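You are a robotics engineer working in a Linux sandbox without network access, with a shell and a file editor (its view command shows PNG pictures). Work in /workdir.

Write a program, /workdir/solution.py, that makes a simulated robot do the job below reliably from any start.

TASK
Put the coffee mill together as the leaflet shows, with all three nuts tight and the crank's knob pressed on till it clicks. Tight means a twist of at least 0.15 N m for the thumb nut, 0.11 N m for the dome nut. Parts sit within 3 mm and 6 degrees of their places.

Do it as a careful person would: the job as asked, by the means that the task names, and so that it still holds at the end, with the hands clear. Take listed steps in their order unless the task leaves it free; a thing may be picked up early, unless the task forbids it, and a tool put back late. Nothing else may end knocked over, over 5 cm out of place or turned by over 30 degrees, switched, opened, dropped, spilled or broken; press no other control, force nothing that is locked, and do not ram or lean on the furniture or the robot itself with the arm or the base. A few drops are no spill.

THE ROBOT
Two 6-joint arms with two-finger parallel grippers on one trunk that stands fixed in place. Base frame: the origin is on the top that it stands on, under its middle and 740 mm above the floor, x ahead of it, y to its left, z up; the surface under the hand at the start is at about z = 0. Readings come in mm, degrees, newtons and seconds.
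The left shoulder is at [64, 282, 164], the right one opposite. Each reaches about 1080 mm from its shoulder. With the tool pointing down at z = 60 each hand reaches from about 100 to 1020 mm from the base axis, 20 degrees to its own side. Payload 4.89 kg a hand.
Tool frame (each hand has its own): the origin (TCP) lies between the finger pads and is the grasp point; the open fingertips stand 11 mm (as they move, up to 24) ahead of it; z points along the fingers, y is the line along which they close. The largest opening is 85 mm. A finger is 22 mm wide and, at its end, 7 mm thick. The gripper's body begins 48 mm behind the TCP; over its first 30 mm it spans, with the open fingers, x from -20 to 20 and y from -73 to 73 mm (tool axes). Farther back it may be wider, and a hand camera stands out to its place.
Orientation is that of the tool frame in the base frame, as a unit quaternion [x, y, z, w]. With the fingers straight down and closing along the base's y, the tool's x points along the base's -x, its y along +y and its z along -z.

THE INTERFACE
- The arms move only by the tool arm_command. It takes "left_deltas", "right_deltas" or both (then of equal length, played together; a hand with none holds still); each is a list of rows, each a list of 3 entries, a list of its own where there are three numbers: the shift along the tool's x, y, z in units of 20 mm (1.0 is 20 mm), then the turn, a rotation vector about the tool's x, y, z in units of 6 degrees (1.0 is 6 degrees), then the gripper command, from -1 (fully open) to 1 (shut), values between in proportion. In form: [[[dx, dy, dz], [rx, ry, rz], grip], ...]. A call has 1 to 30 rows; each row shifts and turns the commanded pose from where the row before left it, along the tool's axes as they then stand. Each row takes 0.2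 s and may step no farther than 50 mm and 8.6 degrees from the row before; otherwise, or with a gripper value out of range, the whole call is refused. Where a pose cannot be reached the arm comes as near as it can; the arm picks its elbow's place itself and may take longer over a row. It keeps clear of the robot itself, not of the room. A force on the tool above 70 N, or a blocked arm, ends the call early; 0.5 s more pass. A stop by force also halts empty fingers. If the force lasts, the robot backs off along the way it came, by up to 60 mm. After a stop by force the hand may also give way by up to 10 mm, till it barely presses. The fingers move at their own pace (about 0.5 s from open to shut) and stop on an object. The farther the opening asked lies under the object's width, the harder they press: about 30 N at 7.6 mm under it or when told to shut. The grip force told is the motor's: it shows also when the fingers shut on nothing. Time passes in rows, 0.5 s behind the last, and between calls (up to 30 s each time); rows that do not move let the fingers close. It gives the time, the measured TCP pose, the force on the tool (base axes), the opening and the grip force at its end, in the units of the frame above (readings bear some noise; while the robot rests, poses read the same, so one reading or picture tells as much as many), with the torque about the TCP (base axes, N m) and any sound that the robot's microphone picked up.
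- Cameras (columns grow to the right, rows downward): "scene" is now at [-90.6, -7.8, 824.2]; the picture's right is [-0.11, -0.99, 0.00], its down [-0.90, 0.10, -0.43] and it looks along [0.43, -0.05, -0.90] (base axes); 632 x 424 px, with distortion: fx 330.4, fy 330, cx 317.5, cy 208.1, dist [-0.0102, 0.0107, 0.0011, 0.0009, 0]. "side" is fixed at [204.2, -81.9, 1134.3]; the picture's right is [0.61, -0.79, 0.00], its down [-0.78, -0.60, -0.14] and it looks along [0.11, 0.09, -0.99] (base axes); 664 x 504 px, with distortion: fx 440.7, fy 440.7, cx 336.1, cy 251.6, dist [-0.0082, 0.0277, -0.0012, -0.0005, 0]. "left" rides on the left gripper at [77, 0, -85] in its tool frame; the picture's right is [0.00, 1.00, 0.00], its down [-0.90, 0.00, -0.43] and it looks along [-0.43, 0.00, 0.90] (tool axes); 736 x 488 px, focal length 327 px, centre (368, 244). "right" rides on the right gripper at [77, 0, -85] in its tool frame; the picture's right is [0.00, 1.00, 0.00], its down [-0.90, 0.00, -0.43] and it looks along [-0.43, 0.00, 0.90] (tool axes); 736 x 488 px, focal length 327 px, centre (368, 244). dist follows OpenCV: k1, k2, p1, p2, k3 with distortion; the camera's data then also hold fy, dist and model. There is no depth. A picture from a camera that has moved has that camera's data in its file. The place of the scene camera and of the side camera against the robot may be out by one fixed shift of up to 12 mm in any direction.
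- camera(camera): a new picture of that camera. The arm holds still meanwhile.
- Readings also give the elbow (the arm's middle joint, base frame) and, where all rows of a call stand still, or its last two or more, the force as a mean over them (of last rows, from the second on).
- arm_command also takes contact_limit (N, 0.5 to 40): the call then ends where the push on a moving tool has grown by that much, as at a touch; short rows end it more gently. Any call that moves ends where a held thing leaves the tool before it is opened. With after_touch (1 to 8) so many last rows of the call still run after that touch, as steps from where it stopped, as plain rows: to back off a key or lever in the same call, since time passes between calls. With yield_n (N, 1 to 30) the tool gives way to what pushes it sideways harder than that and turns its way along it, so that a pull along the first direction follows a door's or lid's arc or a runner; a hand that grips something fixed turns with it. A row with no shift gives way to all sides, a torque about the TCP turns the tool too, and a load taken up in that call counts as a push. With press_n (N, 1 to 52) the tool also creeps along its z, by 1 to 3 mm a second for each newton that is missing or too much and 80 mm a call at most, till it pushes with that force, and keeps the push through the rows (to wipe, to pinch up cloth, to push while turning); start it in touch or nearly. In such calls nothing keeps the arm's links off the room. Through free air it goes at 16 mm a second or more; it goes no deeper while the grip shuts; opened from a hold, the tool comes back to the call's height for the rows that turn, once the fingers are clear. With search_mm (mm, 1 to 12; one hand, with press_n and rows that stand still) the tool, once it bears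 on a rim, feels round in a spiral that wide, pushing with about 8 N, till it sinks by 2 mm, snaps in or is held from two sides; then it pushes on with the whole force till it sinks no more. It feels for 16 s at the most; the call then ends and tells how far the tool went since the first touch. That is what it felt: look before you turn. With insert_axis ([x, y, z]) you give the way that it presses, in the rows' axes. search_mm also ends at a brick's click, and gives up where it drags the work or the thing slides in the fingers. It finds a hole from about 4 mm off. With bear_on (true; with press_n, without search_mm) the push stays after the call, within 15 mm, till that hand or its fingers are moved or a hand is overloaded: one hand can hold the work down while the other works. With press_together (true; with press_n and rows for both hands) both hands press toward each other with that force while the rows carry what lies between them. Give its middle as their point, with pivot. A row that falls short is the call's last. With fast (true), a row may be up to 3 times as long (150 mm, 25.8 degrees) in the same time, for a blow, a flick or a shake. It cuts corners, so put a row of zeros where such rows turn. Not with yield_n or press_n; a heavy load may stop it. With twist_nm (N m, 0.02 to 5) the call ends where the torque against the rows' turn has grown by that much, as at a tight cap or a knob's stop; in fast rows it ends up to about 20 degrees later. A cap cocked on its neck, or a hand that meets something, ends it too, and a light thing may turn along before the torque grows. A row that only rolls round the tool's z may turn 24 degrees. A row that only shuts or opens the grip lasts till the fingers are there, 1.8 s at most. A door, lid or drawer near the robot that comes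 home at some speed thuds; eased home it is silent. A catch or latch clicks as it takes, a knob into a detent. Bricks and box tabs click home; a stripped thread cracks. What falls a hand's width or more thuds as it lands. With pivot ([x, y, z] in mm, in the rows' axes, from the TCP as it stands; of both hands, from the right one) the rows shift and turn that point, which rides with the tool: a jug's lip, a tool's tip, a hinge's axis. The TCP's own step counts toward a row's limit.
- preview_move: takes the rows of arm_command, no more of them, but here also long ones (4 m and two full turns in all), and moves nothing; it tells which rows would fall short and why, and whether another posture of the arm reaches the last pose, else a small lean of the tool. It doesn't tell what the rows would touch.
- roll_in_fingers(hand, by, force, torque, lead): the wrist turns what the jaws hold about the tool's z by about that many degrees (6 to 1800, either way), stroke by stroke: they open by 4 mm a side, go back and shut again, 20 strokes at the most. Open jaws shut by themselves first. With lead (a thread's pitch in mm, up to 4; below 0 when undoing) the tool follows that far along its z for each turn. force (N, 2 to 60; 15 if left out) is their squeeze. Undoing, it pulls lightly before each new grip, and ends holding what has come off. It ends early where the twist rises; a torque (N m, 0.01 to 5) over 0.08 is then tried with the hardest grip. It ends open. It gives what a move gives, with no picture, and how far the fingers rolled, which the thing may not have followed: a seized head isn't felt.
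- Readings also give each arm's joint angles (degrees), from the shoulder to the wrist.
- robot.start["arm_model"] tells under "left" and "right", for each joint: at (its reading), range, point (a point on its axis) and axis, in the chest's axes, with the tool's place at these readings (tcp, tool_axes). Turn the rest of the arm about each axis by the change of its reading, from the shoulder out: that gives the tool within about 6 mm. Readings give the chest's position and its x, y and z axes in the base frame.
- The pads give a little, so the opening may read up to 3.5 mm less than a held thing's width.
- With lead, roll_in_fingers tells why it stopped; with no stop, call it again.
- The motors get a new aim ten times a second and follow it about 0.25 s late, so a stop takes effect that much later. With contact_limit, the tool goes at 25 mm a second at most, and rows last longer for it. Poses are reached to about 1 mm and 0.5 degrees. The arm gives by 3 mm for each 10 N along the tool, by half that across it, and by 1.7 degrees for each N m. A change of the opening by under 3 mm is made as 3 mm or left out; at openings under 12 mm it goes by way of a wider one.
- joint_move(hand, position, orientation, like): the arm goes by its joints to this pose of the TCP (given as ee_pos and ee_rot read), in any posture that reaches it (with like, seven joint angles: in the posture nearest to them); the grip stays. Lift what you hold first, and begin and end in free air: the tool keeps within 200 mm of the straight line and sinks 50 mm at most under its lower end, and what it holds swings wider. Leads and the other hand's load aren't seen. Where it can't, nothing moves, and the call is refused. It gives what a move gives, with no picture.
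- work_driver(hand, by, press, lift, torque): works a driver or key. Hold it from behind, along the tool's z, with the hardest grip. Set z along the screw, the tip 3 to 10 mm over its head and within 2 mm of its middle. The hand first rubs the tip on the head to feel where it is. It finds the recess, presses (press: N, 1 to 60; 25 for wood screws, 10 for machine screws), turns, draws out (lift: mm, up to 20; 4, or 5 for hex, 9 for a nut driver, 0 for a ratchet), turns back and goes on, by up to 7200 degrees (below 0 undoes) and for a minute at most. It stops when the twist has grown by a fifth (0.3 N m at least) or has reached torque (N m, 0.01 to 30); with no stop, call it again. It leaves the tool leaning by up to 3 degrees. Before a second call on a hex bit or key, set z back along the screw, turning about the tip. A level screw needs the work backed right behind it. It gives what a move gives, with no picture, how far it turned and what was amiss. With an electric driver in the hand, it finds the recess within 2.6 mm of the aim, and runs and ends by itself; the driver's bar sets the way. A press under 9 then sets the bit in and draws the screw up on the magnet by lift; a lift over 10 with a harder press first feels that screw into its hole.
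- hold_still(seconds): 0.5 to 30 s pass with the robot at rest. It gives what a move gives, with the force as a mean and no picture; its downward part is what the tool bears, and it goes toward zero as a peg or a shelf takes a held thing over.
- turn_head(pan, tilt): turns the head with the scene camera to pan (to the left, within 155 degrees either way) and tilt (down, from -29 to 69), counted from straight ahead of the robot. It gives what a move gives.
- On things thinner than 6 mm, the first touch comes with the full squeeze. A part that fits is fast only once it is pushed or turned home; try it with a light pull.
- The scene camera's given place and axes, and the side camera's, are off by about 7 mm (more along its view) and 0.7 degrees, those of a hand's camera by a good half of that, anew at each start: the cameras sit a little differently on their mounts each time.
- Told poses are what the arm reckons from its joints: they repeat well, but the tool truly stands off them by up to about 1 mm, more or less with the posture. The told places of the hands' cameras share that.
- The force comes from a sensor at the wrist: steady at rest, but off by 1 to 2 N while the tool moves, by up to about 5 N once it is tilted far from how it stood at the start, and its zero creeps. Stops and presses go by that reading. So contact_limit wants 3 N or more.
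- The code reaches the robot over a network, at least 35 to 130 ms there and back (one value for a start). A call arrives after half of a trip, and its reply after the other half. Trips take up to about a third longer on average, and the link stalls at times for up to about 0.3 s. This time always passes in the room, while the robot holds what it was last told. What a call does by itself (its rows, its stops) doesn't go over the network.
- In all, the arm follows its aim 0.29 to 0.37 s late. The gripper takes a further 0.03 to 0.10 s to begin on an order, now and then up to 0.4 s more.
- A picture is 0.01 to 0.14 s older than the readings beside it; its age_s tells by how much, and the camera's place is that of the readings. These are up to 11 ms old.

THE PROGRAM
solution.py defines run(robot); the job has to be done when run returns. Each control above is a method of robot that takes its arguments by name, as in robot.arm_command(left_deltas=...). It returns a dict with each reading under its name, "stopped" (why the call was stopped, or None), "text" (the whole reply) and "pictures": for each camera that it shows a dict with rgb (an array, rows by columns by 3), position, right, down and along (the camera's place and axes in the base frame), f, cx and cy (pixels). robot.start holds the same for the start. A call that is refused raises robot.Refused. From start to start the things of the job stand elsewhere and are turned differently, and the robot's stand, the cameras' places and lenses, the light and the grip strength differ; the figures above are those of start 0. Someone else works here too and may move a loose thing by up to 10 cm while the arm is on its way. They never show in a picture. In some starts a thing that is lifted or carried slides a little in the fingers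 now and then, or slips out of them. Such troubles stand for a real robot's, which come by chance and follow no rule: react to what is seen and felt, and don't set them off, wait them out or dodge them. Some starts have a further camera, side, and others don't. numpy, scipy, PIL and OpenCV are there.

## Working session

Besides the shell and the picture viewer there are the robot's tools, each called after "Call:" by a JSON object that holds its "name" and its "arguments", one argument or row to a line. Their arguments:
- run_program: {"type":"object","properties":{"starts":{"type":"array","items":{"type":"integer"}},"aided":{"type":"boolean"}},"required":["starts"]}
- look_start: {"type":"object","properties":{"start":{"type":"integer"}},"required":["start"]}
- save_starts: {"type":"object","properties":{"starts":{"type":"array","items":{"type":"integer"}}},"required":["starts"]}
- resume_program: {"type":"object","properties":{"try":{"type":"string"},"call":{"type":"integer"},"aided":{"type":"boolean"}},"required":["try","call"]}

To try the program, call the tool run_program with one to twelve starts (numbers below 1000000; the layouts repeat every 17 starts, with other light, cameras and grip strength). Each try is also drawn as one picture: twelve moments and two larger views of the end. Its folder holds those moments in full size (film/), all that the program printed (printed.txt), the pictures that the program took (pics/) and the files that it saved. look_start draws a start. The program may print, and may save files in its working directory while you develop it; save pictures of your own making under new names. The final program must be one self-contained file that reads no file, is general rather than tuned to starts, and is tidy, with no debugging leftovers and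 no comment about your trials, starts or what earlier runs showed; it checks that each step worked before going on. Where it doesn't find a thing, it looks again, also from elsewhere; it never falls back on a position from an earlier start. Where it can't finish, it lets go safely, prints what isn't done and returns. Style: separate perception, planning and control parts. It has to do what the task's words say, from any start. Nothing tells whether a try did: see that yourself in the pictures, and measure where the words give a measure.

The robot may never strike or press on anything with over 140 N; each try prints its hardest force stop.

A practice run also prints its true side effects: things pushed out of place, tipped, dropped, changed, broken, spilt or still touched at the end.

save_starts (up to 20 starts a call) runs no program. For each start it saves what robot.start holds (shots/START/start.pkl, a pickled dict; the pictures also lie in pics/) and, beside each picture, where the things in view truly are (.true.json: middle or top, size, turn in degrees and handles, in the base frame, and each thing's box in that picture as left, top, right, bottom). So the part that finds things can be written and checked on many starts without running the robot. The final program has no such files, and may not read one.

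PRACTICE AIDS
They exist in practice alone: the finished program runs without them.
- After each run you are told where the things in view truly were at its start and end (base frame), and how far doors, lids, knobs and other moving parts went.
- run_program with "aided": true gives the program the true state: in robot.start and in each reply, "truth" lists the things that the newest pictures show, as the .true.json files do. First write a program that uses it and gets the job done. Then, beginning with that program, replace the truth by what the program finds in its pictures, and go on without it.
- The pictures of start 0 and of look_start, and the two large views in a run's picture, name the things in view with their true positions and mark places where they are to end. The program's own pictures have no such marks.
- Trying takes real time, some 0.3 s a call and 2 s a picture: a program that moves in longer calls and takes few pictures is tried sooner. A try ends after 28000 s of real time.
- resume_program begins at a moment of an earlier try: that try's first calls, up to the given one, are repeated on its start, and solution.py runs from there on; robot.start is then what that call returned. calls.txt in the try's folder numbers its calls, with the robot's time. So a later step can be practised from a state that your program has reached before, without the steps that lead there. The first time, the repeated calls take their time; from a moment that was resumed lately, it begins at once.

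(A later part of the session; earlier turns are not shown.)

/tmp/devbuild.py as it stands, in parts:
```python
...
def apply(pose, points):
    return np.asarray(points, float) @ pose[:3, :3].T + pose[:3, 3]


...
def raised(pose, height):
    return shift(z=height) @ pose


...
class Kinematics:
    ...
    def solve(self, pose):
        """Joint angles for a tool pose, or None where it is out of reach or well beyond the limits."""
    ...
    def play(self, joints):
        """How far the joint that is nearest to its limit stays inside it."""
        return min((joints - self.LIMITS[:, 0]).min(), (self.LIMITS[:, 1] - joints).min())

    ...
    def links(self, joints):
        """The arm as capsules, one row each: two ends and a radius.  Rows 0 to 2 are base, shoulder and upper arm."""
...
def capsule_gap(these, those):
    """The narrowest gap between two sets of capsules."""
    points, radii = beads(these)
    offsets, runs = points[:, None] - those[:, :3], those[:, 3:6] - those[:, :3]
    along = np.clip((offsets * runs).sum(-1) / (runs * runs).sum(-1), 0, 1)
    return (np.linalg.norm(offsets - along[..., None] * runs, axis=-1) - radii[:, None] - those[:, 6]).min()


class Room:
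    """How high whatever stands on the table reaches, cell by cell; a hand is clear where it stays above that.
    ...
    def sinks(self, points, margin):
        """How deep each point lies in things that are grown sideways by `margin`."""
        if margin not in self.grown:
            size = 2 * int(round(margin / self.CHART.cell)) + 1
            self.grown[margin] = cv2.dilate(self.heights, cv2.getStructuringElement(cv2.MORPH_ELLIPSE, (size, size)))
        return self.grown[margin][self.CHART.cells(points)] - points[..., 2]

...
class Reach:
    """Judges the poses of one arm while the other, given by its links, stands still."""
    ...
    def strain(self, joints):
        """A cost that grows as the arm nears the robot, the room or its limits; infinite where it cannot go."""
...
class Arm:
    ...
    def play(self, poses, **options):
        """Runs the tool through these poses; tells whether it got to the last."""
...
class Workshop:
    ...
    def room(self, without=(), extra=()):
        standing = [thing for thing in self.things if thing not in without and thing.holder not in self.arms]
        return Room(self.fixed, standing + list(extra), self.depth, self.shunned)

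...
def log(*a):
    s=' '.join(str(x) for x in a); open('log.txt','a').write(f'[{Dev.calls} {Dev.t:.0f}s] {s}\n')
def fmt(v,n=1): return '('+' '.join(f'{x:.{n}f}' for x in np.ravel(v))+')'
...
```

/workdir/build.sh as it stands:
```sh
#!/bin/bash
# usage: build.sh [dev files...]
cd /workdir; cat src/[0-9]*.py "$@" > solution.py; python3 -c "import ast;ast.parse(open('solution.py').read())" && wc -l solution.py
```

```bash
cd /workdir; pkill -f monte.py; cat > /tmp/dbg.py <<'EOF'
_route=Reach.route
def route(r,start,end,skin):
    legs=_route(r,start,end,skin)
    if legs is None:
        j0,j1=r.kinematics.solve(start),r.kinematics.solve(end)
        log('NOROUTE',fmt(start[:3,3],0),fmt(j0,0),'->',fmt(end[:3,3],0),fmt(j1,0))
        for name,p in (('start',start),('end',end)):
            row=[]
            for h in range(0,380,30):
                j=r.kinematics.solve(raised(p,h))
                if j is None: row.append('none'); continue
                pts=apply(raised(p,h),skin); L=r.kinematics.links(j)
                row.append('%d:%.0f/%.1f/p%.0f/g%.0f,%.0f,%.0f'%(p[2,3]+h,r.room.sinks(pts,20).max(),r.strain(j),r.kinematics.play(j),capsule_gap(L[2:], r.other) - 8, capsule_gap(L[5:], L[:3]),capsule_gap(L[3:], Room.BOOM) - 5))
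            log('   ',name,' '.join(row))
    return legs
Reach.route=route
EOF
cat src/[0-9]*.py dev/hooks.py dev/exp7.py /tmp/dbg.py > /tmp/devbuild.py; (P=2 python3 dev/monte.py only 187 &  P=2 python3 dev/monte.py only 168; wait); grep -A2 NOROUTE /tmp/mc/187/log.txt | cut -c1-500 | head -20;  grep -A2 NOROUTE /tmp/mc/168/log.txt | cut -c1-500 | head
```

```text
168 15 : the left arm has no clear way to [ 144. -188.  123.]. Not done: check that the drawer is shut. retries 15 101
187 0 ok retries 13 124
[129 298s] NOROUTE (212 -479 30) (66 68 33 103 69 95) -> (345 29 222) (27 -4 115 109 69 87)
[129 298s]     start 30:-0/0.9/p23/g45,302,46 60:-30/0.9/p21/g45,302,45 90:-60/1.4/p19/g40,302,45 120:-90/1.3/p15/g41,302,45 150:-120/2.8/p9/g28,302,45 180:-150/inf/p1/g4,302,46 none none none none none none none
[129 298s]     end 221:-14/0.0/p41/g289,266,235 251:-44/0.0/p45/g292,275,239 281:-74/0.0/p47/g295,283,241 311:-104/0.0/p47/g299,290,243 341:-134/0.0/p47/g303,296,244 371:-164/0.0/p47/g305,300,244 401:-194/0.0/p47/g300,302,243 431:-224/0.0/p47/g299,302,242 461:-254/0.0/p47/g299,302,239 491:-284/0.0/p47/g302,302,236 521:-314/0.0/p47/g307,302,232 551:-344/0.0/p47/g314,302,227 581:-374/0.0/p44/g323,302,222
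--
[330 777s] NOROUTE (420 -460 380) (-28 -21 102 81 90 -28) -> (136 72 68) (84 34 95 88 132 -37)
[330 777s]     start 380:-133/0.0/p54/g302,292,159 410:-163/0.0/p59/g304,299,162 440:-193/0.0/p64/g308,302,168 470:-223/0.0/p68/g312,302,175 500:-253/0.0/p68/g319,302,184 530:-283/0.0/p64/g326,302,194 560:-313/0.0/p57/g335,293,208 590:-343/0.0/p50/g347,281,224 620:-373/0.0/p41/g362,268,245 650:-403/0.0/p31/g382,253,271 680:-433/0.0/p17/g412,235,310 none none
[330 777s]     end 68:38/1.1/p26/g43,301,69 98:8/2.2/p26/g32,301,71 128:-22/inf/p26/g21,302,74 158:-52/inf/p26/g11,302,77 188:-82/inf/p26/g0,302,80 218:-112/inf/p26/g-10,302,83 248:-142/inf/p26/g-21,302,86 278:-172/inf/p26/g-31,302,89 308:-202/inf/p26/g-41,302,91 338:-232/inf/p26/g-51,302,92 368:-262/inf/p26/g-61,302,93 398:-292/inf/p26/g-85,300,94 428:-322/inf/p26/g-98,286,96
--
[339 799s] NOROUTE (420 -460 380) (-28 -21 102 81 90 -28) -> (136 72 68) (84 34 95 88 132 -37)
[339 799s]     start 380:-133/0.0/p54/g302,292,159 410:-163/0.0/p59/g304,299,162 440:-193/0.0/p64/g308,302,168 470:-223/0.0/p68/g312,302,175 500:-253/0.0/p68/g319,302,184 530:-283/0.0/p64/g326,302,194 560:-313/0.0/p57/g335,293,208 590:-343/0.0/p50/g347,281,224 620:-373/0.0/p41/g362,268,245 650:-403/0.0/p31/g382,253,271 680:-433/0.0/p17/g412,235,310 none none
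[339 799s]     end 68:38/1.1/p26/g43,301,69 98:8/2.2/p26/g32,301,71 128:-22/inf/p26/g21,302,74 158:-52/inf/p26/g11,302,77 188:-82/inf/p26/g0,302,80 218:-112/inf/p26/g-10,302,83 248:-142/inf/p26/g-21,302,86 278:-172/inf/p26/g-31,302,89 308:-202/inf/p26/g-41,302,91 338:-232/inf/p26/g-51,302,92 368:-262/inf/p26/g-61,302,93 398:-292/inf/p26/g-85,300,94 428:-322/inf/p26/g-98,286,96
--
[348 821s] NOROUTE (420 -460 380) (-28 -21 102 81 90 -28) -> (136 72 68) (84 34 95 88 132 -37)
[348 821s]     start 380:-133/0.0/p54/g302,292,159 410:-163/0.0/p59/g304,299,162 440:-193/0.0/p64/g308,302,168 470:-223/0.0/p68/g312,302,175 500:-253/0.0/p68/g319,302,184 530:-283/0.0/p64/g326,302,194 560:-313/0.0/p57/g335,293,208 590:-343/0.0/p50/g347,281,224 620:-373/0.0/p41/g362,268,245 650:-403/0.0/p31/g382,253,271 680:-433/0.0/p17/g412,235,310 none none
[348 821s]     end 68:38/1.1/p26/g43,301,69 98:8/2.2/p26/g32,301,71 128:-22/inf/p26/g21,302,74 158:-52/inf/p26/g11,302,77 188:-82/inf/p26/g0,302,80 218:-112/inf/p26/g-10,302,83 248:-142/inf/p26/g-21,302,86 278:-172/inf/p26/g-31,302,89 308:-202/inf/p26/g-41,302,91 338:-232/inf/p26/g-51,302,92 368:-262/inf/p26/g-61,302,93 398:-292/inf/p26/g-85,300,94 428:-322/inf/p26/g-98,286,96
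--
[452 1074s] NOROUTE (323 -201 26) (65 69 32 50 115 -19) -> (339 -202 62) (50 42 72 94 77 -148)
[452 1074s]     start 26:-0/0.0/p22/g61,292,60 56:-30/0.0/p21/g65,286,59 86:-60/0.0/p18/g54,279,59 116:-90/0.5/p14/g49,272,59 146:-120/0.7/p9/g49,263,59 176:-150/0.9/p1/g56,239,59 none none none none none none none
[452 1074s]     end 62:52/0.0/p22/g133,302,144 92:22/0.0/p22/g129,302,143 122:-8/0.0/p22/g122,302,143 152:-38/0.0/p22/g117,302,143 182:-68/0.0/p22/g111,302,143 212:-98/0.0/p22/g109,302,143 242:-128/0.0/p22/g110,302,143 272:-158/0.0/p22/g115,302,143 302:-188/0.0/p22/g118,302,143 332:-218/0.0/p22/g120,302,143 362:-248/0.0/p22/g113,302,143 392:-278/0.1/p11/g112,287,144 none
--
[421 962s] NOROUTE (375 -119 274) (47 17 81 98 90 -148) -> (144 -188 123) (80 27 94 117 118 -82)
[421 962s]     start 274:-40/0.0/p22/g203,302,182 304:-70/0.0/p22/g205,302,183 334:-100/0.0/p22/g198,302,184 364:-130/0.0/p22/g194,302,183 394:-160/0.0/p22/g194,302,181 424:-190/0.0/p22/g198,302,178 454:-220/0.0/p22/g194,302,174 484:-250/0.0/p22/g184,302,169 514:-280/0.0/p22/g178,302,163 544:-310/0.1/p10/g174,302,157 none none none
[421 962s]     end 123:-97/inf/p40/g-48,301,86 153:-127/inf/p40/g-55,302,88 183:-157/inf/p40/g-64,302,90 213:-187/inf/p40/g-71,302,92 243:-217/inf/p40/g-76,302,94 273:-247/inf/p40/g-75,302,96 303:-277/inf/p40/g-70,302,98 333:-307/inf/p40/g-80,302,100 363:-337/inf/p40/g-71,302,102 393:-367/inf/p40/g-56,302,104 423:-397/inf/p40/g-42,302,107 453:-427/inf/p40/g-28,302,109 483:-457/inf/p35/g-29,302,112
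--
[423 965s] NOROUTE (294 -143 250) (55 15 87 102 90 -140) -> (144 -188 123) (80 27 94 117 118 -82)
[423 965s]     start 250:-36/0.0/p30/g117,302,185 280:-66/0.0/p30/g131,302,188 310:-96/0.0/p30/g148,302,190 340:-126/0.0/p30/g154,302,190 370:-156/0.0/p30/g161,302,189 400:-186/0.0/p30/g169,302,187 430:-216/0.0/p30/g176,302,182 460:-246/0.0/p30/g173,302,176 490:-276/0.0/p30/g163,302,167 520:-306/0.0/p26/g156,302,156 550:-336/0.0/p14/g154,302,141 none none
[423 965s]     end 123:-97/inf/p40/g-48,301,86 153:-127/inf/p40/g-55,302,88 183:-157/inf/p40/g-64,302,90 213:-187/inf/p40/g-71,302,92 243:-217/inf/p40/g-76,302,94 273:-247/inf/p40/g-75,302,96 303:-277/inf/p40/g-70,302,98 333:-307/inf/p40/g-80,302,100 363:-337/inf/p40/g-71,302,102 393:-367/inf/p40/g-56,302,104 423:-397/inf/p40/g-42,302,107 453:-427/inf/p40/g-28,302,109 483:-457/inf/p35/g-29,302,112
--
[425 968s] NOROUTE (294 -143 250) (55 15 87 102 90 -140) -> (144 -188 123) (80 27 94 117 118 -82)
[425 968s]     start 250:-36/0.0/p30/g117,302,185 280:-66/0.0/p30/g131,302,188 310:-96/0.0/p30/g148,302,190 340:-126/0.0/p30/g154,302,190 370:-156/0.0/p30/g161,302,189 400:-186/0.0/p30/g169,302,187 430:-216/0.0/p30/g176,302,182 460:-246/0.0/p30/g173,302,176 490:-276/0.0/p30/g163,302,167 520:-306/0.0/p26/g156,302,156 550:-336/0.0/p14/g154,302,141 none none
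```

```bash
cd /workdir; cat src/[0-9]*.py dev/hooks.py dev/exp7.py > /tmp/devbuild.py; ./build.sh; awk 'length>120' solution.py | wc -l; grep -n "#" solution.py | grep -v "# ==\|# --\|^[0-9]*:# [A-Z]" | head; grep -nE "open\(|pickle|truth|log\(|aided" solution.py | head; python3 -m pyflakes solution.py 2>&1 | head; cp solution.py v/final_b.py; rm -rf src_025; cp -r src src_025; cat src/10_solids.py src/15_gripper.py | head -250
```

```text
2495 solution.py
0
605:        return np.log(cv2.GaussianBlur(self.rgb.astype(np.float32), (0, 0), 0.8) + 30)
993:    chromas = [np.log(rgb[..., ::2] / rgb[..., 1:2]) for rgb in
python3.13: No module named pyflakes


class Block:
    """A box between two corners."""

    def __init__(self, low, high):
        self.low, self.high = np.array(low, float), np.array(high, float)

    def distance(self, points):
        gaps = np.maximum(self.low - points, points - self.high)
        return np.linalg.norm(np.maximum(gaps, 0), axis=-1) + np.minimum(gaps.max(axis=-1), 0)

    def crossing(self, points, eye):
        """How far from each point its line of sight to `eye` enters the box and leaves it."""
        with np.errstate(divide="ignore", invalid="ignore"):
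            bounds = np.array([self.low - points, self.high - points]) / unit(eye - points)
        leave = np.minimum(bounds.max(axis=0).min(axis=1), np.linalg.norm(eye - points, axis=1))
        return np.maximum(bounds.min(axis=0).max(axis=1), 0), leave

    def hides(self, points, eye):
        enter, leave = self.crossing(points, eye)
        return leave > enter

    def skin(self, step):
        """Points all over the faces."""
        axes = [np.linspace(a, b, 2 + int((b - a) / step)) for a, b in zip(self.low, self.high)]
        points = np.stack(np.meshgrid(*axes), -1).reshape(-1, 3)
        return points[self.distance(points) > -1e-6]

    def creases(self, spacing):
        for axis in range(3):
            length = self.high[axis] - self.low[axis]
            count = max(1, int(length / spacing))
            others = [k for k in range(3) if k != axis]
            for corner in itertools.product(*[(self.low[k], self.high[k]) for k in others]):
                points = np.empty((count, 3))
                points[:, others] = corner
                points[:, axis] = self.low[axis] + (np.arange(count) + 0.5) * length / count
                yield points, np.tile(np.eye(3)[axis], (count, 1))

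    def flanks(self, eye, spacing):
        return []


class Turned:
    """A body of revolution about its own z axis, from (height, radius) pairs, bottom first."""

    def __init__(self, profile, x=0.0, y=0.0, pose=None, smooth=()):
        self.z, self.r = np.array(profile, float).T
        self.pose = shift(x, y) if pose is None else pose
        self.back = inverse(self.pose)
        self.smooth = smooth
        self.slope = np.arctan2(-np.diff(self.r), np.diff(self.z))
        corners = apply(self.pose, list(itertools.product(*[(-self.r.max(), self.r.max())] * 2, self.z[[0, -1]])))
        self.low, self.high = corners.min(axis=0), corners.max(axis=0)

    def distance(self, points):
        local = apply(self.back, points)
        z, r = local[..., 2], np.hypot(local[..., 0], local[..., 1])
        nearest = np.full(z.shape, np.inf)
        heights, radii = np.r_[self.z[0], self.z, self.z[-1]], np.r_[0, self.r, 0]
        for z0, r0, dz, dr in zip(heights, radii, np.diff(heights), np.diff(radii)):
            along = np.clip(((z - z0) * dz + (r - r0) * dr) / max(dz * dz + dr * dr, 1e-9), 0, 1)
            nearest = np.minimum(nearest, np.hypot(z - z0 - along * dz, r - r0 - along * dr))
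        return np.where(r < np.interp(z, self.z, self.r, left=-1, right=-1), -nearest, nearest)

    def placed(self, z, r, angle, rise, spread, spin):
        c, s = np.cos(angle), np.sin(angle)
        points = np.stack(np.broadcast_arrays(r * c, r * s, z), -1)
        tangents = np.stack(np.broadcast_arrays(spread * c - spin * s, spread * s + spin * c, rise + 0 * z), -1)
        return apply(self.pose, points), unit(tangents) @ self.pose[:3, :3].T

    def creases(self, spacing):
        for k, (z, r) in enumerate(zip(self.z, self.r)):
            if k not in self.smooth and r > 0:
                angles = np.linspace(0, 2 * np.pi, max(10, int(2 * np.pi * r / spacing)), endpoint=False)
                yield self.placed(z, r, angles, 0.0, 0.0, 1.0)

    def flanks(self, eye, spacing):
        """The outline that the curved faces have as seen from `eye`."""
        eye = apply(self.back, eye)
        reach, bearing = max(np.hypot(eye[0], eye[1]), 1e-6), np.arctan2(eye[1], eye[0])

        def grazing(z, r, slope):
            return (r - (eye[2] - z) * np.tan(slope)) / reach

        for k, slope in enumerate(self.slope):
            dz, dr = self.z[k + 1] - self.z[k], self.r[k + 1] - self.r[k]
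            cosine = grazing(self.z[k], self.r[k], slope) if dz > 0.01 else 2.0
            if abs(cosine) < 1:
                count = max(1, int(np.hypot(dz, dr) / spacing))
                share = (np.arange(count) + 0.5) / count
                for angle in (bearing - np.arccos(cosine), bearing + np.arccos(cosine)):
                    yield self.placed(self.z[k] + share * dz, self.r[k] + share * dr, angle, dz, dr, 0.0)
        for k in self.smooth:
            angles = np.linspace(0, 2 * np.pi, max(10, int(2 * np.pi * self.r[k] / spacing)), endpoint=False)
            facing = np.cos(angles - bearing)
            below, above = (facing > grazing(self.z[k], self.r[k], slope) for slope in self.slope[k - 1:k + 1])
            yield self.placed(self.z[k], self.r[k], angles[below != above], 0.0, 0.0, 1.0)


class Solid:
    """Bodies, less cuts, plus inserts; gives distances to it and the edges that a camera sees of it."""

    def __init__(self, bodies, cuts=(), inserts=(), spacing=2.5):
        self.bodies, self.cuts, self.inserts, self.spacing = list(bodies), list(cuts), list(inserts), spacing
        self.low = np.min([b.low for b in self.bodies + self.inserts], axis=0)
        self.high = np.max([b.high for b in self.bodies + self.inserts], axis=0)
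        self.box = Block(self.low, self.high)
        self.middle, self.radius = (self.low + self.high) / 2, np.linalg.norm(self.high - self.low) / 2
        self.creases = self.on_surface(
            [c for b in self.bodies + self.cuts + self.inserts for c in b.creases(spacing)])

    def distance(self, points):
        result = np.min([b.distance(points) for b in self.bodies], axis=0)
        for cut in self.cuts:
            result = np.maximum(result, -cut.distance(points))
        for insert in self.inserts:
            result = np.minimum(result, insert.distance(points))
        return result

    def on_surface(self, samples):
        points, tangents = (np.vstack([s[k] for s in samples] + [np.zeros((0, 3))]) for k in (0, 1))
        keep = np.abs(self.distance(points)) < 0.02
        return points[keep], tangents[keep]

    def voxels(self):
        """Cell size and, for each cell of the bounding box, whether it lies in the material."""
        cell = max(0.4, self.radius / 130)
        axes = [np.arange(a + cell / 2, b, cell, dtype=np.float32) for a, b in zip(self.low, self.high)]
        filled = [self.distance(np.stack(np.meshgrid([x], *axes[1:], indexing="ij"), -1))[0] < -0.9 * cell
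                  for x in axes[0]]
        return cell, np.pad(filled, 1)

    def skin(self):
        """Points all over the surface, a little over a millimetre apart."""
        cell, filled = self.voxels
        outer = ndimage.binary_dilation(filled)
        points = self.low + cell * (np.argwhere(outer & ~filled) - 0.5)
        return points[np.unique(np.round(points / 1.1), axis=0, return_index=True)[1]]

    def hides(self, points, eye):
        """Which of the points lie behind this solid, as seen from `eye`."""
        rays = unit(eye - points)
        enter, leave = self.box.crossing(points, eye)
        behind = leave > enter
        if behind.any():
            cell, filled = self.voxels
            way = enter[behind, None] + (leave - enter)[behind, None] * np.linspace(0, 1, 60) ** 1.5
            index = ((points[behind, None] + way[..., None] * rays[behind, None] - self.low) / cell + 1).astype(int)
            behind[behind] = filled[tuple(np.clip(index, 0, np.array(filled.shape) - 1).T)].any(axis=0)
        return behind

    def edges(self, eye):
        """Points on the edges that are seen from `eye`, and the edges' directions there."""
        flanks = self.on_surface([f for b in self.bodies + self.inserts for f in b.flanks(eye, self.spacing)])
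        points, tangents = (np.vstack(pair) for pair in zip(self.creases, flanks))
        seen = ~self.hides(points, eye)
        return points[seen], tangents[seen]


def beads(capsules, count=5):
    """Points along capsules (rows of two ends and a radius), and their radii."""
    return np.linspace(capsules[:, :3], capsules[:, 3:6], count).reshape(-1, 3), np.tile(capsules[:, 6], count)


class Limbs:
    """Capsules that stand between a camera and the table."""

    def __init__(self, capsules):
        self.centres, self.radii = beads(capsules, 12)

    def hides(self, points, eye):
        offsets = self.centres - eye
        along = unit(points - eye) @ offsets.T
        return ((along > 0) & ((offsets ** 2).sum(axis=1) - along ** 2 < (self.radii + 10) ** 2)).any(axis=-1)


class Chart:
    """A grid of cells over a rectangle of the table."""

    def __init__(self, cell, low, high):
        self.cell, self.corner = cell, np.array(low, float)
        self.shape = tuple(((high - self.corner) / cell).astype(int))

    def cells(self, points):
        index = ((points[..., :2] - self.corner) / self.cell + 0.5).astype(int)
        return np.clip(index[..., 0], 0, self.shape[0] - 1), np.clip(index[..., 1], 0, self.shape[1] - 1)

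    def places(self):
        return self.corner + self.cell * np.moveaxis(np.indices(self.shape, np.float32), 0, -1)


class Gripper:
    """Shape of a hand in its tool frame, for an opening `gap`."""
    OPEN = 85.2
    CAMERA = np.array([[0.0, -0.9026, -0.4305, 77.0], [1.0, 0.0, 0.0, 0.0],
                       [0.0, -0.4305, 0.9026, -85.0], [0.0, 0.0, 0.0, 1.0]])

    @staticmethod
    def tip(gap):
        """How far the fingertips stand ahead of the TCP."""
        return 11.0 + 0.95 * (np.sqrt(57.15 ** 2 - (gap / 2 - 5.0) ** 2) - 43.04)

    @classmethod
    def fingers(cls, gap):
        """Boxes round the two pads, then round their links and the palm."""
        tip, face = cls.tip(gap), gap / 2
        spans = [(11, face, face + 7.5, tip - 37.5, tip), (8, face + 7, face + 12, tip - 20, tip - 6),
                 (8, face + 7, face + 17, tip - 40, tip - 20), (14, face + 3, face + 31, tip - 55, tip - 38),
                 (20, max(face, 10), max(face + 31, 46), tip - 68, tip - 48),
                 (20, 10, max(face + 31, 64), -95, tip - 66)]
        return [Block((-x, min(s * a, s * b), z0), (x, max(s * a, s * b), z1))
                for x, a, b, z0, z1 in spans for s in (-1, 1)] + [Block((-20, -32, -80), (20, 32, -48))]

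    @classmethod
    @functools.cache
    def skin(cls, gap):
        """Points all over the hand, with its housing and camera."""
        housing = [Block((-38, -22, -140), (38, 22, -76)), Block((-26, -36, -140), (26, 36, -76)),
                   Block((-56, -18, -124), (-33, 18, -80)), Block((58, -18, -120), (100, 18, -77))]
        fingers = cls.fingers(gap)
        return np.vstack([b.skin(4) for b in fingers[:4]] + [b.skin(8) for b in fingers[4:]]
                         + [b.skin(12) for b in housing]).astype(np.float32)


class Pads:
    """The crisp edges of the finger pads, from which a hand camera learns how it sits on its mount."""
    LINES = np.array([[(-11, 0.11, -36), (-11, 0.10, -7)], [(-6, -0.22, 0), (6, -0.22, 0)],
                      [(9.84, 0.7, -1.16), (9.84, 5.5, -1.16)], [(11, 6.72, -36), (11, 6.72, -7)],
                      [(11, 1.62, -36), (11, 1.62, -7)], [(11, 1.8, -36.8), (11, 6.0, -36.8)]])

    def __init__(self, gap):
        runs = [np.linspace(a, b, max(4, int(np.linalg.norm(b - a)))) for a, b in self.LINES]
        points = np.vstack(runs) + [0, gap / 2, Gripper.tip(gap)]
        tangents = np.vstack([unit(np.gradient(run, axis=0)) for run in runs])
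        self.samples = np.vstack([points, points * [1, -1, 1]]), np.vstack([tangents, tangents * [1, -1, 1]])

    def edges(self, eye):
        return self.samples
```

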